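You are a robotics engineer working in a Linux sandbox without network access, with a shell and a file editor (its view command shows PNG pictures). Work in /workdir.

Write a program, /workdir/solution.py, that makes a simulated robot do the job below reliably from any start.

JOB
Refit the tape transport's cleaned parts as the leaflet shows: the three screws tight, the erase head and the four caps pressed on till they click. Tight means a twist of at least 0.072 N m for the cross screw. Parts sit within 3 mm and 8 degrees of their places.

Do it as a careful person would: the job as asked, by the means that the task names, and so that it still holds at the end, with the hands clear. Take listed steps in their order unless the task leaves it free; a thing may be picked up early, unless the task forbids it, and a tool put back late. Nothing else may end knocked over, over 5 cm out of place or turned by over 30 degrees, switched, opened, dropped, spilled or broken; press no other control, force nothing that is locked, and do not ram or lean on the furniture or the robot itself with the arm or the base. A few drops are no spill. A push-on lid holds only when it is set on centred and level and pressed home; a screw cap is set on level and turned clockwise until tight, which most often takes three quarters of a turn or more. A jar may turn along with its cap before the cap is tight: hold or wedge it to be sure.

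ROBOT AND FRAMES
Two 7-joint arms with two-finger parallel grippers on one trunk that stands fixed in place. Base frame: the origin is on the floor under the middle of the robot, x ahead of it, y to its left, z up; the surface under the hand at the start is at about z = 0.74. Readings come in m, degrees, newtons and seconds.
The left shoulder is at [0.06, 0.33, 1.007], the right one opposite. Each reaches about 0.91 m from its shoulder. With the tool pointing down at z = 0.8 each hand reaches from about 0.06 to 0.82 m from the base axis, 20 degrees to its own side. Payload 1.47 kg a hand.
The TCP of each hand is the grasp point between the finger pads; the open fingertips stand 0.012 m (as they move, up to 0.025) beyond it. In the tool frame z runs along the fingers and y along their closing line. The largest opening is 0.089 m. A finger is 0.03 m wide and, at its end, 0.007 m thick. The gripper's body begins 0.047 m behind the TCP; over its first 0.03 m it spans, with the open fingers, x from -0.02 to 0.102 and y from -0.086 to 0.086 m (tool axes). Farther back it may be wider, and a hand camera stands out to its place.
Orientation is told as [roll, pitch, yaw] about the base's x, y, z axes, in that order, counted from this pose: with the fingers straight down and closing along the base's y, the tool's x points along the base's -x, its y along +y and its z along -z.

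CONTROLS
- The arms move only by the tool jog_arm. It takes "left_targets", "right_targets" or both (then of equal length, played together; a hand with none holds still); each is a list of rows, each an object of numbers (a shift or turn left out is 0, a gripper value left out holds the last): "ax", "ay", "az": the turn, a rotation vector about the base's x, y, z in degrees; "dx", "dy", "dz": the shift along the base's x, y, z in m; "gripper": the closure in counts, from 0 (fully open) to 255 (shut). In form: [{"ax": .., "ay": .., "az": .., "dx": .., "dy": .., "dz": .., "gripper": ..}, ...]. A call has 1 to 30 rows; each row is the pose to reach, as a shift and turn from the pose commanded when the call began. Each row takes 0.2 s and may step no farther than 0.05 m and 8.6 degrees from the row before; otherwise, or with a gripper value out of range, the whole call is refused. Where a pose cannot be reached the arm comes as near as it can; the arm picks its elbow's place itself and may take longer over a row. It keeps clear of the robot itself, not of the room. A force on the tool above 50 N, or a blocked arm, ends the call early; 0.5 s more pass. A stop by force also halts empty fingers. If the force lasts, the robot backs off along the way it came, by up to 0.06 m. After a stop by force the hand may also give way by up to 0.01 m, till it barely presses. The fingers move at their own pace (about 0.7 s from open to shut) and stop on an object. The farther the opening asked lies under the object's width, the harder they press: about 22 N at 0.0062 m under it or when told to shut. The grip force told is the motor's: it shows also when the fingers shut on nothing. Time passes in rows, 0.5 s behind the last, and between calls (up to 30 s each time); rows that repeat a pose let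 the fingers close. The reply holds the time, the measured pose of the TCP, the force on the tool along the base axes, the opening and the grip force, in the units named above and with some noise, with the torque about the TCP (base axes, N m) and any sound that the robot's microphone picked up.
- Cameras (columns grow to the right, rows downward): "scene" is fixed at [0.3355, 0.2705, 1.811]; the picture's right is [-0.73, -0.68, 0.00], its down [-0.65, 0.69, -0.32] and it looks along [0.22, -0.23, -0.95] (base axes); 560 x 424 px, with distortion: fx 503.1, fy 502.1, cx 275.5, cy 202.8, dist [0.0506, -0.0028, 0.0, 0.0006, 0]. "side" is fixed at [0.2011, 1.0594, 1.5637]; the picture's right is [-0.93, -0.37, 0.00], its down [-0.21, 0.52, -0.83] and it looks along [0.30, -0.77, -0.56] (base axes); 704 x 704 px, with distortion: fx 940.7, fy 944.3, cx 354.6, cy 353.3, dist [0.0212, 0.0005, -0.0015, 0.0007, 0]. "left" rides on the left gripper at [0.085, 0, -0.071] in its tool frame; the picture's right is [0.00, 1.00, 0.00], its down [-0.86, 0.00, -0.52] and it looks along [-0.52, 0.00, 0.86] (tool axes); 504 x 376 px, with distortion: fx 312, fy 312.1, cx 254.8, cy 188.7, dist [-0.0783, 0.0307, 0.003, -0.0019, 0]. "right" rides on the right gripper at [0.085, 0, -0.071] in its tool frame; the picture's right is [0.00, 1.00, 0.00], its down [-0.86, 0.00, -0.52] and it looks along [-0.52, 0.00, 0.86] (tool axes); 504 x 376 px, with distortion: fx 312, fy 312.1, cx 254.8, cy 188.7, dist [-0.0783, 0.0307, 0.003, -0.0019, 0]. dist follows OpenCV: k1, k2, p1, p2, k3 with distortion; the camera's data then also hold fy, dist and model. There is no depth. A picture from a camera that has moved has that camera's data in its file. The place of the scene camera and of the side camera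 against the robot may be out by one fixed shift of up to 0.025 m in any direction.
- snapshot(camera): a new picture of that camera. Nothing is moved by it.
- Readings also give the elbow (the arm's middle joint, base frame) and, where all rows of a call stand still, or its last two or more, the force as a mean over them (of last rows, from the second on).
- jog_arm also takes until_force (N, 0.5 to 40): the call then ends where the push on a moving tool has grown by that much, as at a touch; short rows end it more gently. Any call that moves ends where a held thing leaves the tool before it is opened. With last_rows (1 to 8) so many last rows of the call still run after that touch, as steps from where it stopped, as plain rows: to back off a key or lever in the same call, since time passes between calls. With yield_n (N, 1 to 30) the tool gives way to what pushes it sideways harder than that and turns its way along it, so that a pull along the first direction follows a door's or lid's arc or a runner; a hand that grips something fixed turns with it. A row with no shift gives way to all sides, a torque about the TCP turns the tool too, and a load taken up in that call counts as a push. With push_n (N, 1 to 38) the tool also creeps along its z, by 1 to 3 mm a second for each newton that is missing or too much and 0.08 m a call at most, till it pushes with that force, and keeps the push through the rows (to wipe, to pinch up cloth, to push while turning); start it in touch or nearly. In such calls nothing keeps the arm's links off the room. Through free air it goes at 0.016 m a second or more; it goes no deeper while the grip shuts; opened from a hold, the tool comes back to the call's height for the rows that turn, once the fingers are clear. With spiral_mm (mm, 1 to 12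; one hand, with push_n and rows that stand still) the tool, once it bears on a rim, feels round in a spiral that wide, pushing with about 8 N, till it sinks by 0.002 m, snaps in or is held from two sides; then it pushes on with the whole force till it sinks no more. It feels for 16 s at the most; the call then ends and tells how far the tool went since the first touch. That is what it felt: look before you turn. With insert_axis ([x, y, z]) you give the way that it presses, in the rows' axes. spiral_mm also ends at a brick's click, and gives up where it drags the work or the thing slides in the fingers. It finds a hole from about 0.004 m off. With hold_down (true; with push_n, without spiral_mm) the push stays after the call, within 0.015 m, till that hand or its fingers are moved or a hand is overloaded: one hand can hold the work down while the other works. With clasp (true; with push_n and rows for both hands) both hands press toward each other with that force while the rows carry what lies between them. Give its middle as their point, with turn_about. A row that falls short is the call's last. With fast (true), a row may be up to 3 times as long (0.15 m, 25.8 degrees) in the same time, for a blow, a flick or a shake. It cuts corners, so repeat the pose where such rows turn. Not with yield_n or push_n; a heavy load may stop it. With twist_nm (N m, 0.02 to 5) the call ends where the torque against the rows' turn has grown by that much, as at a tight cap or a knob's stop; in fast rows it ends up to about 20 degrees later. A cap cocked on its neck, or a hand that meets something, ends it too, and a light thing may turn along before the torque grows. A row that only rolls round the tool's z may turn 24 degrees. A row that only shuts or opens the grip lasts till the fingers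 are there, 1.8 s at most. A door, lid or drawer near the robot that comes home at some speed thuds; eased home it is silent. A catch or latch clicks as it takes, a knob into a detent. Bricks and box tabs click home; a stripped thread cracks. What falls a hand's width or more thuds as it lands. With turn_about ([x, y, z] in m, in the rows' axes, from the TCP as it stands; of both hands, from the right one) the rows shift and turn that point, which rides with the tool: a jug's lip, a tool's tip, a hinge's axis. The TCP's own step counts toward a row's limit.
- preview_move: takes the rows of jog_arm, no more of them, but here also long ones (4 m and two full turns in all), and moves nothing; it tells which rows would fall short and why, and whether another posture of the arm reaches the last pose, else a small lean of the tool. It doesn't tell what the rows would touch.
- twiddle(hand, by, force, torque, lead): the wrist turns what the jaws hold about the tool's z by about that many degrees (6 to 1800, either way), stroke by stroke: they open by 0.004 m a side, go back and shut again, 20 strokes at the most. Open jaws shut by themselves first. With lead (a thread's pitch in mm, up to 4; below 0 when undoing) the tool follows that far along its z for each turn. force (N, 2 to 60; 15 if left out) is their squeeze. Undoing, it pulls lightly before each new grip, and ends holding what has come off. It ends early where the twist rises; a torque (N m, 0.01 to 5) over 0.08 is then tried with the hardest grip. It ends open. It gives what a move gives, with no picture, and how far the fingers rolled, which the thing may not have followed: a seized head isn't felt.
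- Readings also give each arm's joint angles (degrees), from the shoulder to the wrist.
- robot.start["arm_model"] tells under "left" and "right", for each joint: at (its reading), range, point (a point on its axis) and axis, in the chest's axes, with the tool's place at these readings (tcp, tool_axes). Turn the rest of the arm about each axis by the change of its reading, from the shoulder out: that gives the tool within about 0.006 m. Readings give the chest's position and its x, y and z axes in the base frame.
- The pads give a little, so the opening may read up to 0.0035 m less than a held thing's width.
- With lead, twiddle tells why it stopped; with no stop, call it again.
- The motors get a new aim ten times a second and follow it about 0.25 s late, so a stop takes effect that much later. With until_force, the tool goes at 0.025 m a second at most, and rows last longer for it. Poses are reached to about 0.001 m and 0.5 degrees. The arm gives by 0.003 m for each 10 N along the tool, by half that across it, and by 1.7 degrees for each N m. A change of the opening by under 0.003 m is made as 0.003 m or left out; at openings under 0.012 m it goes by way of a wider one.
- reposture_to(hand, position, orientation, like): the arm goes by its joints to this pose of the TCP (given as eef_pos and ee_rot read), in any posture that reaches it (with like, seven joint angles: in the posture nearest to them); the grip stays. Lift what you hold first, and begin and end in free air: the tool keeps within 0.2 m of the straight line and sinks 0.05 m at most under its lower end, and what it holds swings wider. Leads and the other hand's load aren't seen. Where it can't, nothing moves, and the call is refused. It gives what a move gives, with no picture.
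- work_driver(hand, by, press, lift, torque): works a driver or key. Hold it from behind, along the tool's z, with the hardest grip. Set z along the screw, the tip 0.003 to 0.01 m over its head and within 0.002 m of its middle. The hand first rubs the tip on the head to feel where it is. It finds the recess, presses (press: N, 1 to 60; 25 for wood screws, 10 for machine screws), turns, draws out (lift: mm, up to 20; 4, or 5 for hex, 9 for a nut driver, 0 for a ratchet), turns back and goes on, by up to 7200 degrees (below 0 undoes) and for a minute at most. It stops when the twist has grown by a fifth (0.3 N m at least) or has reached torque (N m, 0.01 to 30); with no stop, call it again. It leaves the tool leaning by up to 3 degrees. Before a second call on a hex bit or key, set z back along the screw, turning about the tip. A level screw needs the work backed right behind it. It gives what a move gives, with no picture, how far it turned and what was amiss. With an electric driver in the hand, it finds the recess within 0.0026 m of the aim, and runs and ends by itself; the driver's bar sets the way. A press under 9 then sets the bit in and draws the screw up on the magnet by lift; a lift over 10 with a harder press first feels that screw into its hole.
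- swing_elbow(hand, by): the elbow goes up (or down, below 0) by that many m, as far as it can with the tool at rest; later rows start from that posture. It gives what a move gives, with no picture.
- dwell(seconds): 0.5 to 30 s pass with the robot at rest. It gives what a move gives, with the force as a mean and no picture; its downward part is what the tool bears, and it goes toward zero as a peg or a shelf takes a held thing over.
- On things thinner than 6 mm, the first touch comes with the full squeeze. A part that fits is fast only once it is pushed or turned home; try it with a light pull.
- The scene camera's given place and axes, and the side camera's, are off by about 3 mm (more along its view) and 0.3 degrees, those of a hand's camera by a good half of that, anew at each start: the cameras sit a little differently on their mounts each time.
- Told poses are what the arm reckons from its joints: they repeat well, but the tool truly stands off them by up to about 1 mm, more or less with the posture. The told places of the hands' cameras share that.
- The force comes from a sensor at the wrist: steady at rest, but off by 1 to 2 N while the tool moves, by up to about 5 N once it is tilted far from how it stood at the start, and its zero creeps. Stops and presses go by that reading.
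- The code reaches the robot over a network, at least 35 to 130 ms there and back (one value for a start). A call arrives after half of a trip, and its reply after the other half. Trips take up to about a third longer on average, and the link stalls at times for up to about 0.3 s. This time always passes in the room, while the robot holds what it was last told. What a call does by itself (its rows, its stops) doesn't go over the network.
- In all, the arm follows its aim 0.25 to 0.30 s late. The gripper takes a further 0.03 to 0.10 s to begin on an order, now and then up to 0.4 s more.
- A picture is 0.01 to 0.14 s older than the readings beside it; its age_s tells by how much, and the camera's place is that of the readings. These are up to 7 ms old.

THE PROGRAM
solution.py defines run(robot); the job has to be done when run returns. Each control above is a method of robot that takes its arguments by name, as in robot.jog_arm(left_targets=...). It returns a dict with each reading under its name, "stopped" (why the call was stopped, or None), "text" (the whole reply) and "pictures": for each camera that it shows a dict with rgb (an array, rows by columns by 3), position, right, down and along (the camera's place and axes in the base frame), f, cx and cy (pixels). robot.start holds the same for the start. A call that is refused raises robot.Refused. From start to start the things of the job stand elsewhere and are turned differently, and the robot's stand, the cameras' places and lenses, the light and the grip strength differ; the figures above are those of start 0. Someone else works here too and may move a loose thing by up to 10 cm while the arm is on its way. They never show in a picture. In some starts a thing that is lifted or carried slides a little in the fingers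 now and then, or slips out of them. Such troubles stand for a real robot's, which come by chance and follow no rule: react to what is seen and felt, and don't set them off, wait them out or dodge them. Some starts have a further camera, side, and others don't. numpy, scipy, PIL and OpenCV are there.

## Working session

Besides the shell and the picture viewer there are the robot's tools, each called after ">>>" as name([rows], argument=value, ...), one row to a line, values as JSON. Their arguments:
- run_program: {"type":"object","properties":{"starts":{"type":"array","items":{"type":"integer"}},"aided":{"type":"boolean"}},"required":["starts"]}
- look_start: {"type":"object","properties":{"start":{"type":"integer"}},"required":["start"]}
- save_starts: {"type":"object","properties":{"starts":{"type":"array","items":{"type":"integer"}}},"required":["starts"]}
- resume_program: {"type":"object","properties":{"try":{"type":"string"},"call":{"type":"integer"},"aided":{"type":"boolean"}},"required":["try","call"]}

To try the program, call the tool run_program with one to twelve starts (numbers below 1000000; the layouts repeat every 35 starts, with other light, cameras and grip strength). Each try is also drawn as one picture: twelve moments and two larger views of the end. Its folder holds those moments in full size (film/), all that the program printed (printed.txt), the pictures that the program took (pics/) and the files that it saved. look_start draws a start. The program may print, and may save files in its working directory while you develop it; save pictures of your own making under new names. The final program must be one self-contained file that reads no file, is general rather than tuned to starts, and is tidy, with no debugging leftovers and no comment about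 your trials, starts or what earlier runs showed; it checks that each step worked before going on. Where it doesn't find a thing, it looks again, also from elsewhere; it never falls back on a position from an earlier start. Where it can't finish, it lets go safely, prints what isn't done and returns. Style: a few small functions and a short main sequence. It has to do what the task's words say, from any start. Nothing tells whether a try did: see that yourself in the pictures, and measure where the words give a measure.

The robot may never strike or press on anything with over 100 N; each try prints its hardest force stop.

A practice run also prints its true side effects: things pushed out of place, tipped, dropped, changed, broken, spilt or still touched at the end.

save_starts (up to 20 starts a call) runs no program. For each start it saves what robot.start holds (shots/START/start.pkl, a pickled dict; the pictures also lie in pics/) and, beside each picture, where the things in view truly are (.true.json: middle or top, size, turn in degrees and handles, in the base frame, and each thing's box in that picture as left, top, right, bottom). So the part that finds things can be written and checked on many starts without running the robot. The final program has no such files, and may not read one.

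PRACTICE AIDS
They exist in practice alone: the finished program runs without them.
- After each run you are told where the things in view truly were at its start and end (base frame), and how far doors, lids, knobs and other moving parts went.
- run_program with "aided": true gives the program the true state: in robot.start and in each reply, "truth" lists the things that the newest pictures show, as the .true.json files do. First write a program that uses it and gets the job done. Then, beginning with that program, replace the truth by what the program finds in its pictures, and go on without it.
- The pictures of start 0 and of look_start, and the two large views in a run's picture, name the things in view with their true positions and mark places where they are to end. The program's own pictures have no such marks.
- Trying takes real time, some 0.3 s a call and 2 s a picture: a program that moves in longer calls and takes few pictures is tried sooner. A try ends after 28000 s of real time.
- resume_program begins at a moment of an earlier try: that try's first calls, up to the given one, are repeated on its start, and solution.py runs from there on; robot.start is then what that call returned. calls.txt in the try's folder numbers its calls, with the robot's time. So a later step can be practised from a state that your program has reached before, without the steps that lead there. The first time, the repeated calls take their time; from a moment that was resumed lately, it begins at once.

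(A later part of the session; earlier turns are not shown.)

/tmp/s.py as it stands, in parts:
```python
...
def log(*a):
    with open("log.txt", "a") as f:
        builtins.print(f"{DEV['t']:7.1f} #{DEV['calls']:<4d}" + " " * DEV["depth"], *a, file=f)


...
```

```bash
cd /workdir; sed -n 1,175p runs/026_start4/log.txt | cut -c1-260
```

```text
    0.0 #0    variant driver
   17.6 #10   mounts [[-0.1, 1.6, 2.1, -0.0, 0.1, -0.0], [0.9, 0.6, -1.5, -0.1, 0.0, -0.0]] mat [623.5, -58.9, 747.9, 0.0, -0.0, 0.2]
   17.6 #10   survey .
   62.0 #48    stock v 2 chassis [662.8, -59.5, 779.9, -0.0, -0.1, -90.1] missing [] cpu 27
   62.0 #48    -> None cpu 27
   62.0 #48   choose_worker .
   62.0 #48    -> (R, [-40.0, 0.0, 0.0]) 
   62.0 #48   drag . [-40.0, 0.0, 0.0]
   62.0 #48    clear_way . [-40.0, 0.0, 0.0]
   97.0 #54    fit CHASSIS v[14, 15] moved [0.3, 0.0, -0.4, 0.1, 0.0, 0.1] agree 0.53 n1979
  105.7 #57    . R jog_ 12 {'until_force': 5} [706.8, -32.4, 806.1] F[-0.9, 0.3, 0.0] T[-0.04, -0.13, -0.03] w70.1/0.1 
  106.9 #58    . R jog_ 2 {} [707.2, -32.6, 806.4] F[-0.9, -0.4, 0.5] T[-0.03, -0.05, 0.08] w57.6/28.0 
  110.0 #59    . R jog_ 12 {'until_force': 38} [672.5, -34.8, 806.7] F[10.9, 1.7, -0.1] T[-0.03, -0.4, 0.52] w57.6/27.9 
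  112.0 #60    . R jog_ 2 {} [672.5, -34.9, 806.8] F[-0.6, 0.2, -0.1] T[-0.01, -0.09, -0.03] w69.6/0.1 
  113.5 #61    survey .
  159.0 #99     stock v 16 chassis [629.5, -62.2, 779.8, -0.0, -0.0, -87.6] missing [] cpu 27
  159.0 #99     -> None cpu 28
  159.0 #99    -> None cpu 29
  159.0 #99   refit . head drum
  159.0 #99    locate . head drum
  159.0 #99     inspect . head drum [705.3, 268.2, 753.7]
  190.7 #103     . L jog_ 2 {} [692.8, 221.5, 800.9] F[-0.1, 0.2, 0.3] T[-0.02, -0.01, -0.02] w88.8/0.0 
  191.9 #105     -> <head drum [705.2, 268.0, 747.4, 0.0, -0.0, 55.9] [0.69, 2.12, 1.0]> 
  191.9 #105    -> <head drum [705.2, 268.0, 747.4, 0.0, -0.0, 55.9] [0.69, 2.12, 1.0]> 
  191.9 #105   plan . <head drum [705.2, 268.0, 747.4, 0.0, -0.0, 55.9] [0.69, 2.12, 1.0]> (head drum) 0
  191.9 #105    -> (L, [704.2, 270.1, 770.6, -180.0, -7.5, -64.1], <head drum [-0.8, 0.0, 23.3, -173.5, 3.7, -119.8] []>, 0.0575, 0.0665, head drum) 
  191.9 #105   pick <head drum [705.2, 268.0, 747.4, 0.0, -0.0, 55.9] [0.69, 2.12, 1.0]> L [704.2, 270.1, 770.6, -180.0, -7.5, -64.1] <head drum [-0.8, 0.0, 23.3, -173.5, 3.7, -119.8] []> 0.0575 0.0665
  201.6 #108    . L jog_ 10 {'until_force': 5} [703.9, 270.3, 774.6] F[-0.2, -0.2, -0.1] T[0.02, -0.05, 0.01] w66.8/0.0 
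  203.5 #109    . L jog_ 6 {'until_force': 3} [703.9, 270.2, 769.6] F[-0.4, -0.4, 0.2] T[0.05, -0.06, 0.01] w66.8/0.1 
  205.2 #110    . L jog_ 2 {} [704.2, 269.6, 771.6] F[-2.3, -0.4, 3.4] T[0.07, 0.0, 0.01] w57.6/27.6 
  206.7 #111   insert L head drum [0.0, 0.0, 0.0, 0.0, 0.0, 180.0]
  212.4 #114    fit head drum v[30] moved [0.3, -0.4, -0.3, -0.8, -1.0, -0.8] agree 0.44 n324
  212.4 #114    fit CHASSIS v[30] moved [0.1, 0.2, -0.1, 0.0, 0.0, -0.1] agree 0.55 n1077
  217.6 #117    . L jog_ 9 {'until_force': 7.0} [669.6, -39.3, 830.8] F[2.5, -1.3, 0.3] T[-0.01, -0.08, 0.01] w57.6/27.8 
  219.9 #118    . L jog_ 8 {'until_force': 7.0} [669.2, -39.3, 819.3] F[0.3, 0.5, 4.2] T[-0.08, -0.05, 0.01] w57.6/27.1 
  221.9 #119    . L jog_ 2 {} [669.2, -39.3, 819.3] F[-0.4, -0.2, 0.3] T[0.04, -0.06, 0.0] w62.8/0.0 
  223.2 #120   sight_seat . head drum
  228.9 #124    . L jog_ 2 {} [675.4, 7.8, 848.7] F[-0.3, -0.3, 0.1] T[0.05, -0.04, 0.02] w88.8/0.0 
  230.1 #126    fit CHASSIS v[31, 32] moved [0.3, -0.1, -0.1, 0.1, 0.0, -0.0] agree 0.59 n2190
  230.1 #126    fit head drum v[31, 32] moved [-0.4, 0.5, -0.4, -0.0, -0.1, 0.1] agree 0.63 n638
  230.1 #126    -> ([670.6, -39.9, 795.2, 0.0, 0.0, -87.5], -0.38, 0.6454) 
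  230.1 #126  refit . audio head
  230.1 #126   locate . audio head
  230.1 #126    inspect . audio head [668.1, -396.4, 763.7]
  241.3 #132     . R jog_ 2 {} [672.9, -444.2, 810.4] F[-0.2, 1.0, -0.5] T[-0.1, -0.05, -0.04] w88.8/0.0 
  242.5 #134     -> <audio head [668.0, -396.7, 747.9, -0.0, -0.0, 118.3] [0.56, 2.42, 1.0]> 
  242.5 #134    -> <audio head [668.0, -396.7, 747.9, -0.0, -0.0, 118.3] [0.56, 2.42, 1.0]> 
  242.5 #134   plan . <audio head [668.0, -396.7, 747.9, -0.0, -0.0, 118.3] [0.56, 2.42, 1.0]> (audio head) 0
  242.5 #134    -> (R, [670.3, -400.9, 786.7, -180.0, 7.5, -61.7], <audio head [0.3, 0.0, 39.2, 180.0, -7.5, 180.0] []>, 0.0155, 0.0245, audio head) 
  242.5 #134   pick <audio head [668.0, -396.7, 747.9, -0.0, -0.0, 118.3] [0.56, 2.42, 1.0]> R [670.3, -400.9, 786.7, -180.0, 7.5, -61.7] <audio head [0.3, 0.0, 39.2, 180.0, -7.5, 180.0] []> 0.0155 0.0245
  252.0 #137    . R jog_ 10 {'until_force': 5} [670.6, -401.2, 790.5] F[-0.2, 0.2, 0.0] T[-0.02, -0.02, 0.0] w24.4/0.0 
  253.8 #138    . R jog_ 6 {'until_force': 3} [669.8, -401.1, 785.9] F[-0.3, 0.0, -0.1] T[0.01, -0.05, -0.01] w24.4/0.0 
  255.1 #139    . R jog_ 2 {} [669.9, -401.1, 786.1] F[-0.1, 0.1, 0.2] T[0.01, -0.06, -0.01] w16.1/28.0 
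  256.5 #140   insert R audio head [0.0, 0.0, 0.0, 0.0, 0.0, 0.0]
  263.9 #143    fit audio head v[35] moved [-0.0, 0.7, -0.4, 1.3, -0.0, -0.3] agree 0.45 n231
  263.9 #143    fit CHASSIS v[35] moved [0.3, -0.7, 0.2, -0.0, 0.0, 0.1] agree 0.42 n670
  275.3 #151    . R jog_ 9 {'until_force': 7.0} [689.9, -103.1, 826.4] F[1.5, 2.3, 0.5] T[0.11, 0.0, -0.03] w16.1/28.0 
  276.8 #152    . R jog_ 4 {'until_force': 7.0} [689.8, -103.2, 824.8] F[-0.5, 1.8, 3.2] T[0.14, 0.03, 0.0] w16.1/28.2 
  278.4 #153    . R jog_ 2 {} [689.8, -103.3, 824.8] F[0.1, 0.0, 0.0] T[0.0, 0.02, -0.01] w20.8/0.0 
  279.6 #154   sight_seat . audio head
  284.5 #158    . R jog_ 2 {} [724.3, -142.7, 847.3] F[-0.4, 0.2, -0.7] T[0.02, -0.07, -0.04] w88.8/0.0 
  285.7 #160    fit CHASSIS v[36, 37] moved [-0.3, 0.2, -0.1, -0.0, -0.0, -0.0] agree 0.54 n1582
  285.7 #160    fit audio head v[36, 37] moved [-0.0, -0.2, 0.4, -0.0, -0.3, 0.2] agree 0.60 n728
  285.7 #160    -> ([689.8, -108.3, 786.0, 0.3, -0.0, -87.4], 0.3985, 0.2488) 
  285.7 #160  refit . audio head's screw
  285.7 #160   locate . screw
  285.7 #160    inspect . screw [783.4, -213.0, 743.4]
  296.0 #166    inspect . screw [744.5, -479.2, 751.2]
  304.3 #172     -> <screw [746.8, -487.7, 748.6, 0.0, -74.2, -73.5] [0.43, 1.93, 0.0]> 
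  304.3 #172    -> <screw [746.8, -487.7, 748.6, 0.0, -74.2, -73.5] [0.43, 1.93, 0.0]> 
  304.3 #172   plan . <screw [746.8, -487.7, 748.6, 0.0, -74.2, -73.5] [0.43, 1.93, 0.0]> (audio head's screw) 0
  304.3 #172    -> (R, [739.4, -462.8, 775.8, -180.0, -51.7, -73.5], <screw [-5.2, 0.0, 37.2, 180.0, -22.5, 180.0] []>, 0.0084, 0.0174, audio head's screw) 
  304.3 #172   pick <screw [746.8, -487.7, 748.6, 0.0, -74.2, -73.5] [0.43, 1.93, 0.0]> R [739.4, -462.8, 775.8, -180.0, -51.7, -73.5] <screw [-5.2, 0.0, 37.2, 180.0, -22.5, 180.0] []> 0.0084 0.0174
  314.2 #175    . R jog_ 10 {'until_force': 5} [739.8, -463.1, 779.3] F[1.1, 0.1, -0.3] T[-0.03, 0.11, -0.13] w17.5/0.0 
  316.1 #176    . R jog_ 6 {'until_force': 3} [739.7, -463.4, 775.6] F[1.4, -0.2, 0.8] T[-0.05, 0.13, -0.15] w17.5/0.1 
  317.3 #177    . R jog_ 2 {} [739.6, -463.3, 775.5] F[1.0, 0.1, 0.0] T[-0.02, 0.13, -0.14] w8.9/28.1 
  318.8 #178   insert R audio head's screw [0.0, 0.0, 0.0, 0.0, 0.0, 180.0]
  324.1 #181    fit screw v[42] moved [-0.0, -0.3, -0.2, -1.0, -0.3, 0.2] agree 0.53 n122
  324.1 #181    fit CHASSIS v[42] moved [0.6, 0.6, 0.0, -0.0, -0.1, -0.0] agree 0.48 n1066
  329.3 #184    . R jog_ 9 {'until_force': 2.5} [691.6, -143.2, 824.1] F[-0.6, 0.5, -0.6] T[-0.03, -0.09, -0.05] w8.9/27.5 
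  330.8 #185    . R jog_ 4 {'until_force': 5} [691.8, -143.2, 819.8] F[-0.6, 0.5, 1.1] T[0.01, -0.08, -0.04] w8.9/28.0 
  332.0 #186    . R jog_ 2 {} [691.8, -143.3, 818.4] F[-0.7, 0.4, -0.5] T[-0.02, -0.09, -0.04] w13.9/0.1 
  333.2 #187   sight_seat . audio head's screw
  341.4 #193    fit CHASSIS v[43, 44] moved [-0.0, -0.2, 0.3, 0.0, 0.0, 0.1] agree 0.55 n1435
  341.4 #193    fit screw v[43, 44] moved [-0.4, -0.3, -0.8, -0.8, 2.3, 0.2] agree 0.55 n136
  341.4 #193    -> ([690.8, -124.0, 785.1, -2.1, -0.7, -86.7], -0.8146, 0.1763) 
  341.4 #193  refit . left drum screw
  341.4 #193   locate . screw
  341.4 #193    inspect . screw [629.0, -296.3, 751.2]
  347.5 #197     . R jog_ 2 {} [595.3, -320.3, 804.4] F[0.3, 0.1, -0.5] T[-0.01, 0.06, -0.02] w88.8/0.0 
  348.7 #199     -> <screw [619.8, -298.0, 749.9, 0.0, -82.5, -172.1] [0.36, 2.35, 1.0]> 
  348.7 #199    -> <screw [619.8, -298.0, 749.9, 0.0, -82.5, -172.1] [0.36, 2.35, 1.0]> 
  348.7 #199   plan . <screw [619.8, -298.0, 749.9, 0.0, -82.5, -172.1] [0.36, 2.35, 1.0]> (left drum screw) 0
  348.7 #199    -> (R, [640.2, -295.1, 774.8, 180.0, 7.5, 7.9], <screw [-17.1, 0.0, 27.4, 180.0, 75.0, 180.0] []>, 0.0084, 0.0174, [444.8, 28.3, 742.1, -0.0, 82.5, -120.0]) 
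  348.7 #199   pick <screw [619.8, -298.0, 749.9, 0.0, -82.5, -172.1] [0.36, 2.35, 1.0]> R [640.2, -295.1, 774.8, 180.0, 7.5, 7.9] <screw [-17.1, 0.0, 27.4, 180.0, 75.0, 180.0] []> 0.0084 0.0174
  356.8 #202    . R jog_ 10 {'until_force': 5} [639.9, -295.2, 778.5] F[0.0, 0.0, -0.2] T[0.01, 0.0, -0.01] w17.5/0.2 
  358.7 #203    . R jog_ 6 {'until_force': 3} [640.0, -295.3, 775.1] F[0.2, 0.0, 0.0] T[0.0, 0.03, -0.01] w17.5/0.1 stopped in row 6 (right hand): FORCE
  360.1 #204    . R jog_ 2 {} [640.0, -295.3, 775.1] F[0.2, 0.1, -0.2] T[-0.01, 0.03, 0.0] w8.9/28.0 
  361.6 #205   lay_down R [444.8, 28.3, 742.1, 0.0, -82.5, 60.0]
  370.5 #208    . R jog_ 10 {'until_force': 4} [434.8, 10.5, 766.9] F[0.0, 0.1, 0.2] T[-0.04, 0.0, 0.0] w8.9/27.6 stopped in row 10 (right hand): FORCE
  371.5 #209    . R jog_ 2 {} [434.7, 10.6, 767.1] F[-0.3, 0.4, 0.2] T[-0.02, -0.01, -0.01] w13.9/0.0 
  372.8 #210   inspect . screw [440.0, 20.0, 743.3]
  380.4 #216    -> <screw [445.3, 29.6, 742.1, -0.0, -82.5, 60.1] [0.37, 0.7, 1.0]> 
  380.4 #216   plan . <screw [445.3, 29.6, 742.1, -0.0, -82.5, 60.1] [0.37, 0.7, 1.0]> (left drum screw) 0
  380.4 #216    -> (L, [436.5, 14.4, 767.2, 180.0, 0.0, 60.1], <screw [17.5, 0.0, 25.1, 180.0, -82.5, 180.0] []>, 0.0084, 0.0174, [574.8, 258.3, 750.0, -0.0, 82.5, -120.0]) 
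  380.4 #216   pick <screw [445.3, 29.6, 742.1, -0.0, -82.5, 60.1] [0.37, 0.7, 1.0]> L [436.5, 14.4, 767.2, 180.0, 0.0, 60.1] <screw [17.5, 0.0, 25.1, 180.0, -82.5, 180.0] []> 0.0084 0.0174
  396.1 #222    . L jog_ 10 {'until_force': 5} [436.3, 14.3, 771.4] F[-0.5, -0.3, 0.6] T[0.05, -0.08, -0.01] w17.5/0.0 
  398.0 #223    . L jog_ 6 {'until_force': 3} [436.4, 14.2, 766.9] F[-0.4, 0.1, 0.6] T[-0.02, -0.07, -0.01] w17.5/0.0 
  399.2 #224    . L jog_ 2 {} [436.4, 14.2, 766.9] F[-0.8, 0.0, 0.5] T[-0.01, -0.12, -0.01] w8.9/27.5 
  400.6 #225   lay_down L [574.8, 258.3, 750.0, -0.0, 82.5, -120.0]
  406.5 #228    . L jog_ 10 {'until_force': 4} [566.2, 243.2, 775.0] F[-0.2, -0.2, 0.7] T[0.03, -0.07, -0.01] w8.9/27.5 stopped in row 10 (left hand): FORCE
  407.8 #229    . L jog_ 2 {} [566.2, 243.2, 775.0] F[-0.4, -0.1, 0.2] T[0.01, -0.06, -0.01] w13.9/0.1 
  409.0 #230   inspect . screw [570.0, 250.0, 751.2]
  415.6 #236    -> <screw [574.3, 258.5, 750.0, 0.0, -82.5, 60.9] [0.41, 1.72, 1.0]> 
  415.6 #236   plan . <screw [574.3, 258.5, 750.0, 0.0, -82.5, 60.9] [0.41, 1.72, 1.0]> (left drum screw) 0
  415.6 #236    -> (L, [558.6, 230.3, 771.4, -180.0, -67.5, 60.9], <screw [-7.4, 0.0, 38.0, 180.0, -15.0, 180.0] []>, 0.0084, 0.0174, left drum screw) 
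  415.6 #236   pick <screw [574.3, 258.5, 750.0, 0.0, -82.5, 60.9] [0.41, 1.72, 1.0]> L [558.6, 230.3, 771.4, -180.0, -67.5, 60.9] <screw [-7.4, 0.0, 38.0, 180.0, -15.0, 180.0] []> 0.0084 0.0174
  423.5 #239    . L jog_ 10 {'until_force': 5} [559.4, 230.8, 774.6] F[-0.5, 0.0, 0.0] T[0.0, -0.03, -0.07] w17.5/0.0 
  425.4 #240    . L jog_ 6 {'until_force': 3} [559.3, 230.9, 771.4] F[-1.6, 0.0, 3.0] T[0.0, -0.06, -0.07] w17.3/0.1 
  426.6 #241    . L jog_ 2 {} [559.9, 230.1, 771.4] F[1.1, -1.1, 2.8] T[0.04, -0.1, -0.06] w8.9/27.7 
  428.0 #242   insert L left drum screw [0.0, 0.0, 0.0, 0.0, 0.0, 0.0]
  434.1 #245    fit screw v[51] moved [-0.4, -1.5, 2.6, 0.2, 0.4, 0.3] agree 0.45 n119
  434.1 #245    fit CHASSIS v[51] moved [-0.3, -0.5, -0.3, -0.0, -0.0, -0.1] agree 0.50 n1061
  438.0 #247    . L jog_ 9 {'until_force': 2.5} [669.5, -3.8, 833.8] F[-0.3, -2.3, 1.0] T[-0.04, -0.05, 0.01] w8.9/28.2 
  439.6 #248    . L jog_ 4 {'until_force': 5} [669.9, -4.1, 832.0] F[-0.8, -1.7, 1.6] T[0.04, -0.08, 0.01] w8.9/27.9 stopped in row 4 (left hand): FORCE
  440.8 #249    . L jog_ 2 {} [669.8, -4.0, 832.1] F[0.0, -0.1, 0.6] T[0.06, -0.01, -0.01] w13.9/0.0 
  442.0 #250   sight_seat . left drum screw
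  448.0 #254    . L jog_ 2 {} [658.9, -69.4, 850.9] F[-0.5, -0.2, -0.1] T[0.03, -0.09, 0.0] w88.8/0.0 
  449.2 #256    fit CHASSIS v[52, 53] moved [-0.4, 0.3, -0.2, -0.1, 0.0, 0.0] agree 0.55 n1541
  449.2 #256    fit screw v[52, 53] moved [0.4, -0.3, 0.5, -1.6, 0.8, 0.4] agree 0.52 n140
  449.2 #256    -> ([670.2, -23.0, 795.9, -0.8, -1.6, -87.0], 0.526, 0.5391) 
  449.2 #256  refit . right drum screw
  449.2 #256   locate . screw
  449.2 #256    survey .
  494.5 #295     stock v 54 chassis [629.7, -61.9, 780.0, 0.0, -0.0, -87.6] missing [] cpu 27
  494.5 #295     -> None cpu 29
  494.5 #295    inspect . screw [783.1, -212.9, 743.3]
  528.5 #301     -> <screw [775.1, -217.7, 742.0, 0.0, -82.5, -153.7] [0.3, 0.55, 1.0]> 
  528.5 #301    -> <screw [775.1, -217.7, 742.0, 0.0, -82.5, -153.7] [0.3, 0.55, 1.0]> cpu 29
  528.5 #301   plan . <screw [775.1, -217.7, 742.0, 0.0, -82.5, -153.7] [0.3, 0.55, 1.0]> (right drum screw) 0
  528.5 #301    -> (R, [788.1, -211.2, 766.9, 180.0, -7.5, 26.3], <screw [-17.7, 0.0, 22.8, -0.0, 90.0, 0.0] []>, 0.0084, 0.0174, [444.8, 11.7, 742.1, -0.0, 82.5, 120.0]) 
  528.5 #301   pick <screw [775.1, -217.7, 742.0, 0.0, -82.5, -153.7] [0.3, 0.55, 1.0]> R [788.1, -211.2, 766.9, 180.0, -7.5, 26.3] <screw [-17.7, 0.0, 22.8, -0.0, 90.0, 0.0] []> 0.0084 0.0174
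  536.3 #304    . R jog_ 10 {'until_force': 5} [788.0, -211.2, 770.8] F[0.1, -0.1, 0.2] T[0.02, 0.01, 0.0] w17.3/0.0 
  538.1 #305    . R jog_ 6 {'until_force': 3} [788.2, -211.0, 767.3] F[-0.4, 0.0, 1.9] T[0.0, 0.0, -0.01] w17.3/0.0 
  544.0 #306    . R jog_ 2 {} [788.3, -211.2, 767.1] F[0.4, -0.6, 2.2] T[0.02, -0.02, -0.01] w8.9/6.9 
  545.4 #307   lay_down R [444.8, 11.7, 742.1, 0.0, -82.5, -60.0]
  554.5 #310    . R jog_ 10 {'until_force': 4} [437.0, 24.9, 766.8] F[-0.4, -0.4, 0.7] T[0.03, -0.03, -0.01] w8.9/6.4 stopped in row 10 (right hand): FORCE
  555.7 #311    . R jog_ 2 {} [437.0, 25.0, 767.0] F[-0.2, 0.1, 0.6] T[0.04, -0.02, -0.01] w13.7/0.1 
  556.9 #312   inspect . screw [440.0, 20.0, 743.3]
  564.5 #318    -> <screw [444.4, 11.6, 742.1, 0.0, -82.5, -62.6] [0.34, 0.97, 1.0]> 
  564.5 #318   plan . <screw [444.4, 11.6, 742.1, 0.0, -82.5, -62.6] [0.34, 0.97, 1.0]> (right drum screw) 0
  564.5 #318    -> (L, [436.3, 27.2, 767.2, -180.0, 0.0, -62.6], <screw [17.5, 0.0, 25.1, 180.0, -82.5, 180.0] []>, 0.0084, 0.0174, [444.8, 11.7, 742.1, -0.0, 82.5, 120.0]) 
  564.5 #318   pick <screw [444.4, 11.6, 742.1, 0.0, -82.5, -62.6] [0.34, 0.97, 1.0]> L [436.3, 27.2, 767.2, -180.0, 0.0, -62.6] <screw [17.5, 0.0, 25.1, 180.0, -82.5, 180.0] []> 0.0084 0.0174
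  581.0 #323    . L jog_ 10 {'until_force': 5} [436.3, 27.1, 770.9] F[-0.6, -0.5, 0.5] T[0.05, -0.1, 0.0] w17.5/0.1 
  582.9 #324    . L jog_ 6 {'until_force': 3} [436.4, 27.2, 766.1] F[-0.6, -0.3, 0.3] T[0.02, -0.1, 0.0] w17.5/0.0 
  584.1 #325    . L jog_ 2 {} [436.4, 27.2, 766.1] F[-0.5, -0.4, 0.3] T[0.04, -0.08, 0.0] w8.9/28.0 
  585.5 #326   lay_down L [444.8, 11.7, 742.1, -0.0, 82.5, 120.0]
  590.4 #329    . L jog_ 10 {'until_force': 4} [435.8, 26.8, 766.1] F[-0.4, -0.6, 0.8] T[0.08, -0.09, 0.0] w8.9/28.2 stopped in row 9 (left hand): FORCE
  591.8 #330    . L jog_ 2 {} [435.7, 26.8, 766.0] F[-0.4, -0.3, 0.3] T[0.03, -0.06, 0.0] w13.9/0.1 
  593.0 #331   inspect . screw [440.0, 20.0, 743.3]
  599.4 #337   locate . screw
  599.4 #337    survey .
  646.4 #375     stock v 72 chassis [630.0, -62.0, 779.9, 0.1, 0.0, -87.5] missing [] cpu 23
  646.4 #375     -> None cpu 25
  646.4 #375    inspect . screw [553.9, -273.4, 756.3]
  674.5 #379     . R jog_ 2 {} [543.1, -232.5, 809.2] F[0.0, -0.3, 0.0] T[0.07, 0.01, 0.0] w88.8/0.1 
  675.7 #381    survey .
  725.5 #420     stock v 86 chassis [629.9, -62.0, 779.9, -0.1, 0.0, -87.6] missing ['screw'] cpu 28
  725.5 #420     -> None cpu 29
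  725.5 #420    inspect . screw [438.0, 24.0, 745.3]
  760.8 #426     -> <screw [444.9, 11.3, 742.1, -0.0, -82.5, -57.8] [0.38, 0.74, 1.0]> 
  760.8 #426    -> <screw [444.9, 11.3, 742.1, -0.0, -82.5, -57.8] [0.38, 0.74, 1.0]> cpu 56
  760.8 #426   plan . <screw [444.9, 11.3, 742.1, -0.0, -82.5, -57.8] [0.38, 0.74, 1.0]> (right drum screw) 0
  760.8 #426    -> (R, [429.1, 36.4, 765.3, 180.0, -60.0, -57.8], <screw [-5.2, 0.0, 37.2, 180.0, -22.5, 180.0] []>, 0.0084, 0.0174, right drum screw) 
  760.8 #426   pick <screw [444.9, 11.3, 742.1, -0.0, -82.5, -57.8] [0.38, 0.74, 1.0]> R [429.1, 36.4, 765.3, 180.0, -60.0, -57.8] <screw [-5.2, 0.0, 37.2, 180.0, -22.5, 180.0] []> 0.0084 0.0174
```

```bash
cd /workdir; cat > tools/lg.sh <<'E'
# sh tools/lg.sh run start from to [width]   (call numbers) compact log
awk -v a=$3 -v b=$4 '{n=substr($2,2)+0} $2 ~ /^#/ && n>=a && n<=b' runs/$1_start$2/log.txt | grep -vE 'w88.8/|locate|^ *[0-9.]+ #[0-9]+ +(pick|-> None)' | sed -E "s/^ *[0-9.]+ #//; s/ +/ /g; s/jog_ //; s/'until_force': /uf/; s/stopped in row [0-9]+ \((left|right) hand\): //; s/, /,/g; s/ T\[[^]]*\]//; s/-0\.0([],])/0\1/g; s/\.0([],])/\1/g" | awk '$0!=p; {p=$0}' | cut -c1-${5:-190}
E
sh tools/lg.sh 026 4 427 540 330
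```

```text
431 . R 10 {uf5} [429.1,36.4,769.5] F[0.9,0.4,-0.1] w17.5/0.1 
432 . R 6 {uf3} [428.8,36.4,765.5] F[0.5,-0.3,2.8] w17.5/0.4 
433 . R 2 {} [428.6,36.8,765.4] F[0.3,0.1,3.1] w9.2/27.4 
434 insert R right drum screw [0,0,0,0,0,-165]
437 fit screw v[100] moved [-0.6,-0.1,-0.2,0.9,0.8,-0.3] agree 0.41 n122
437 fit CHASSIS v[100] moved [0.5,-0.1,-0.1,-0.1,-0.1,0] agree 0.49 n967
439 . R 9 {uf2.5} [677.7,-76.5,835.8] F[-0.5,0.1,0.3] w9.2/28.2 
440 . R 4 {uf5} [678.3,-76.4,831.4] F[-0.9,-0.1,3] w9.2/28.0 
441 . R 2 {} [677.4,-76.7,831.7] F[-1.1,-0.7,3] w13.9/0.1 
442 sight_seat . right drum screw
448 fit CHASSIS v[101,102] moved [-0.1,0.2,-0.4,0.1,0,0.1] agree 0.57 n1975
448 fit screw v[101,102] moved [0.2,-0.5,-0.4,-2.1,-1.1,0.3] agree 0.48 n136
448 -> ([672.5,-58.3,795,1.1,-2.1,-86.5],-0.414,0.1941) 
448 tighten_screws . R
448 inspect . screwdriver [533.2,-337.7,760.9]
454 -> <screwdriver [532.3,-439.6,755.3,0,86.9,89.6] [0.4,1.7,1]> 
457 . R 10 {uf5} [533.1,-270.3,782.8] F[-0.2,-0.1,0.4] w43.7/0.0 
458 . R 6 {uf3} [533.2,-270.1,778.3] F[0,-0.1,0.3] w43.7/0.0 
459 . R 2 {} [533.1,-270.1,778.3] F[-0.1,0,0.5] w33.1/27.7 
460 hand_over . .
463 sight_driver R .
463 fit BLADE v[105] moved [-1.1,0.8,-0.5,0,0.2,0.3] agree 0.54 n26
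463 -> [169.4,0.5,14.6,-176.3,-89.7,176.4] 
466 . L 16 {uf5} [494.1,30.5,969.7] F[-0.6,-0.2,0.3] w49.9/0.0 
467 . L 2 {} [494,30.3,970] F[-0.7,-0.3,0.4] w31.2/28.2 
468 . R 2 {} [449.6,1.1,970] F[-3,1.8,-0.1] w49.9/0.0 
472 hand_over . .
475 sight_driver L .
475 fit BLADE v[106] moved [0,-0.3,0.4,0.1,0,-0.1] agree 0.51 n70
475 -> [124.6,0,14.8,23.2,-89.9,-23.2] 
478 . R 16 {uf5} [480.4,-23.7,984.2] F[-2.2,0.9,-0.2] w49.9/0.0 
479 . R 2 {} [480.4,-23.8,984.5] F[-2.6,1.2,0.6] w29.3/27.8 
480 . L 2 {} [480.1,29.7,970.7] F[-0.6,-0.1,-0.4] w49.9/0.0 
483 gauge R
487 . R 18 {uf3} [659.3,-82.8,961.9] F[-0.5,-0.3,0] w29.3/28.3 FORCE
488 tighten R audio head's screw
492 sight_driver R . 0.1
492 fit BLADE v[107] moved [2.5,-0.7,0,-0.2,-0.8,0] agree 0.44 n85
492 -> [-2.5,0.3,182.2,179.2,0.1,90] 
492 fit CHASSIS v[107] moved [0.1,-0.8,-0.1,0,0,0] agree 0.59 n990
492 stroke R [691,-124.2,804.5] [-2.5,0.3,182.2] 270 24 7
494 . R 13 {uf4} [688.5,-124,985.1] F[-0.2,-0.5,1] w29.3/27.7 FORCE
494 touch [-1.2815 0.6683 1.6531]
495 . R 12 {'push_n': 7,'twist_nm': 0.12} [689.9,-123.8,983.5] F[0.7,-0.6,6.5] w29.3/27.7 
495 end [-1.0423 -2.2435 3.2719]
497 -> (270.2,False,0.003272) 
497 stroke R [691,-124.2,804] [-2.5,0.3,182.2] 270 24 7
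499 . R 13 {uf4} [687.4,-123.6,984.4] F[0.8,-0.8,0.9] w29.3/28.7 FORCE
499 touch [-1.0103 -0.0913 1.8099]
500 . R 12 {'push_n': 7,'twist_nm': 0.12} [689.2,-123.3,983] F[1.2,-1.3,7.2] w29.3/28.0 
500 end [-0.6883 -3.6399 3.2307]
502 -> (270,False,0.003231) 
502 stroke R [691,-124.2,803.5] [-2.5,0.3,182.2] 270 24 7
510 . R 13 {uf4} [688.5,-127.9,984] F[-0.6,1.3,0.9] w29.5/27.9 FORCE
510 touch [-0.0951 -1.0595 1.6623]
511 . R 12 {'push_n': 7,'twist_nm': 0.12} [690.1,-128.3,982.8] F[0.1,1,5.2] w29.5/27.7 
511 end [ 1.4598 -1.2457 2.8635]
513 -> (270.4,False,0.002864) 
513 stroke R [691,-124.2,803] [-2.5,0.3,182.2] 270 24 7
521 . R 13 {uf4} [690.9,-125.8,982.7] F[-0.5,1.7,0.3] w29.5/27.8 FORCE
521 touch [-0.1766 -1.681 2.4877]
522 . R 12 {'push_n': 7,'twist_nm': 0.12} [690.4,-126.7,982.1] F[-0.7,1.7,5.4] w29.5/28.1 
522 end [1.7245 1.0591 3.1085]
524 -> (270.2,False,0.003109) 
524 stroke R [691,-124.2,802.4] [-2.5,0.3,182.2] 180 9 11
532 . R 13 {uf4} [689.4,-122.8,982.1] F[-0.9,1.4,0.4] w29.5/27.8 FORCE
532 touch [ 0.8868 -1.4283 2.5912]
533 . R 20 {'push_n': 11,'twist_nm': 0.12} [691.5,-124.9,981.5] F[-0.6,-0.6,10.2] w29.5/27.7 
533 end [-1.0963 0.9716 3.1914]
533 !! TimeUp Traceback (most recent call last):
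533 end; real 2705 cpu 169
```

```bash
cd /workdir; sh tools/lg.sh 026 12 128 244
```

```text
129 . R 9 {uf2.5} [499.8,85.8,829.6] F[-0.4,-1.3,0.6] w8.8/28.1 FORCE
131 fit screw v[28] moved [0,0.1,0,0.6,0,-0.2] agree 0.41 n108
131 fit CHASSIS v[28] moved [0,0.1,-0.1,0,0,0] agree 0.38 n1238
137 . R 9 {uf2.5} [499.9,86,829.3] F[-0.2,-1.2,0.5] w8.8/28.6 FORCE
139 fit screw v[29] moved [0,0.1,0,0.3,-0.1,-0.1] agree 0.42 n108
139 fit CHASSIS v[29] moved [0,-0.2,-0.1,0,0,-0.1] agree 0.38 n1232
141 . R 9 {uf2.5} [499.3,86.9,829.2] F[-0.5,-1.2,0.5] w8.8/27.9 FORCE
143 fit screw v[30] moved [0,0,0,0.2,-0.1,-0.1] agree 0.43 n108
143 fit CHASSIS v[30] moved [0.2,-0.1,0,0,0,0] agree 0.39 n1249
148 . R 9 {uf2.5} [499.9,84.7,829.3] F[-0.4,-1.2,0.5] w8.8/27.8 FORCE
150 fit screw v[31] moved [0,0,0,0,-0.1,-0.1] agree 0.44 n108
150 fit CHASSIS v[31] moved [0.1,0.4,0,0,0,0] agree 0.40 n1228
152 . R 9 {uf2.5} [499.8,85.7,829.4] F[-0.3,-1.2,0.2] w8.8/27.7 FORCE
154 fit screw v[32] moved [0,0,0,0.1,0,0] agree 0.44 n106
154 fit CHASSIS v[32] moved [-0.3,-0.2,0.2,0,0,0] agree 0.39 n1242
157 . R 9 {uf2.5} [500,84.9,829] F[-0.4,-1.4,0.5] w8.8/28.3 FORCE
159 fit screw v[33] moved [0,0,0,0.1,0,0] agree 0.43 n106
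159 fit CHASSIS v[33] moved [0,-0.2,0,0,0,0] agree 0.38 n1250
163 . R 9 {uf2.5} [500.8,84.3,825.1] F[-0.5,-1.7,0] w8.8/28.3 
164 . R 4 {uf5} [500.5,84.3,819.3] F[-0.1,-3.8,0.7] w8.8/28.1 
165 . R 2 {} [500.7,84.9,819.4] F[-0.4,-1.2,-0.1] w14.0/0.1 
166 sight_seat . audio head's screw
172 fit CHASSIS v[34,35] moved [0.7,-2.6,0.8,0,0,0.1] agree 0.58 n1277
172 fit screw v[34,35] moved [0.2,-0.3,-0.2,-1.4,-1.6,0] agree 0.56 n138
172 -> ([504.9,62.7,787.5,-1.6,1.3,89.7],-0.2519,0.06506) 
172 refit . left drum screw
172 inspect . screw [587.8,-191.9,751.2]
178 -> <screw [589.4,-185,750,0,-82.5,54.4] [0.3,2.03,1]> 
178 plan . <screw [589.4,-185,750,0,-82.5,54.4] [0.3,2.03,1]> (left drum screw) 0
178 -> (R,[586.2,-189.5,773.2,180,0,54.4],<screw [5.5,0,23.2,180,-82.5,180] []>,0.0084,0.0174,[605.2,-221.7,750,0,82.5,-60]) 
181 . R 10 {uf5} [586.2,-189.3,777.9] F[-0.1,0.1,0.3] w17.2/0.1 
182 . R 6 {uf3} [586.4,-189,773.2] F[-0.4,0.2,0.6] w17.2/0.1 FORCE
183 . R 2 {} [586.4,-189,773.2] F[-0.3,0.2,0.2] w8.8/27.7 
184 lay_down R [605.2,-221.7,750,0,82.5,-60]
187 . R 10 {uf4} [607.7,-225.9,773.1] F[-0.3,0.2,0.5] w8.8/28.0 FORCE
188 . R 2 {} [607.6,-226,773.2] F[-0.5,-0.1,0.9] w14.0/0.4 
189 inspect . screw [610,-230,751.2]
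195 -> <screw [603.1,-220.5,749.8,0,-82.5,118.5] [0.36,1.32,1]> 
195 plan . <screw [603.1,-220.5,749.8,0,-82.5,118.5] [0.36,1.32,1]> (left drum screw) 0
195 -> (R,[618.5,-248.8,771.2,180,-67.5,118.5],<screw [-7.4,0,38,180,-15,180] []>,0.0084,0.0174,left drum screw) 
198 . R 10 {uf5} [618.5,-249,775] F[-1,1.3,0.4] w17.6/0.0 
199 . R 6 {uf3} [618.6,-249.1,771.4] F[-1.2,0.9,3.1] w17.6/0.0 
200 . R 2 {} [619,-249.3,771.3] F[-1.5,0.9,3.5] w8.8/27.9 
201 insert R left drum screw [0,0,0,0,0,15]
205 fit screw v[40] moved [0.7,0.2,0.2,-0.8,-0.3,0] agree 0.42 n106
205 fit CHASSIS v[40] moved [3.5,-1.2,-0.5,0,0,-0.1] agree 0.48 n1147
207 . R 9 {uf2.5} [528.1,-57.6,842.2] F[-0.2,0.8,0.8] w8.8/27.5 FORCE
209 fit screw v[41] moved [-0.2,0.7,0.6,1.6,0.7,-0.1] agree 0.47 n106
209 fit CHASSIS v[41] moved [-0.3,0.1,-0.1,0,0,0] agree 0.47 n1135
211 . R 9 {uf2.5} [527.2,-57.3,842.7] F[-0.4,0.8,0.7] w8.8/27.6 FORCE
213 fit screw v[42] moved [0,0.1,0,0.5,0.2,0] agree 0.50 n106
213 fit CHASSIS v[42] moved [0.2,0,0.1,0,0,-0.1] agree 0.48 n1124
215 . R 9 {uf2.5} [527.5,-57.2,842.8] F[-0.4,0.8,0.7] w8.8/27.9 FORCE
217 fit screw v[43] moved [0,0.1,0,0.4,0.1,0] agree 0.50 n106
217 fit CHASSIS v[43] moved [-0.1,-0.1,0,0,0,0.1] agree 0.47 n1126
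220 . R 9 {uf2.5} [527.7,-55.9,842.9] F[-0.3,0.9,0.7] w8.8/28.3 FORCE
222 fit screw v[44] moved [0,0,0,0,0,0] agree 0.50 n106
222 fit CHASSIS v[44] moved [0,0,0,0,0,0] agree 0.47 n1127
225 . R 9 {uf2.5} [527.5,-56.5,842.9] F[-0.6,0.6,1] w8.8/27.8 FORCE
227 fit screw v[45] moved [0,0,-0.1,0.2,0.1,0] agree 0.51 n105
227 fit CHASSIS v[45] moved [0.4,0,0.1,0,0,0] agree 0.47 n1129
231 . R 9 {uf2.5} [528.3,-55.5,843.1] F[-0.3,0.9,0.8] w8.8/27.9 FORCE
233 fit screw v[46] moved [0,0.1,0.1,0,0,0] agree 0.49 n104
233 fit CHASSIS v[46] moved [-0.3,0,-0.1,0,0,0] agree 0.48 n1119
235 . R 9 {uf2.5} [526.4,-55.8,843] F[-0.2,0.6,0.8] w8.8/28.2 FORCE
237 fit screw v[47] moved [0,0,0,0,-0.1,0] agree 0.50 n106
237 fit CHASSIS v[47] moved [-0.2,0.1,0.1,0,0,0] agree 0.48 n1125
239 . R 9 {uf2.5} [527.7,-56,843] F[-0.3,0.6,1.1] w8.8/28.0 FORCE
241 fit screw v[48] moved [0,0,0,0,0.1,-0.1] agree 0.49 n104
241 fit CHASSIS v[48] moved [0.1,0,0,0,0,0] agree 0.48 n1129
243 . R 9 {uf2.5} [530,-56.1,843.2] F[-0.5,1,1] w8.8/27.6 FORCE
244 !! Trouble the left drum screw does not go in 
244 recover .
```

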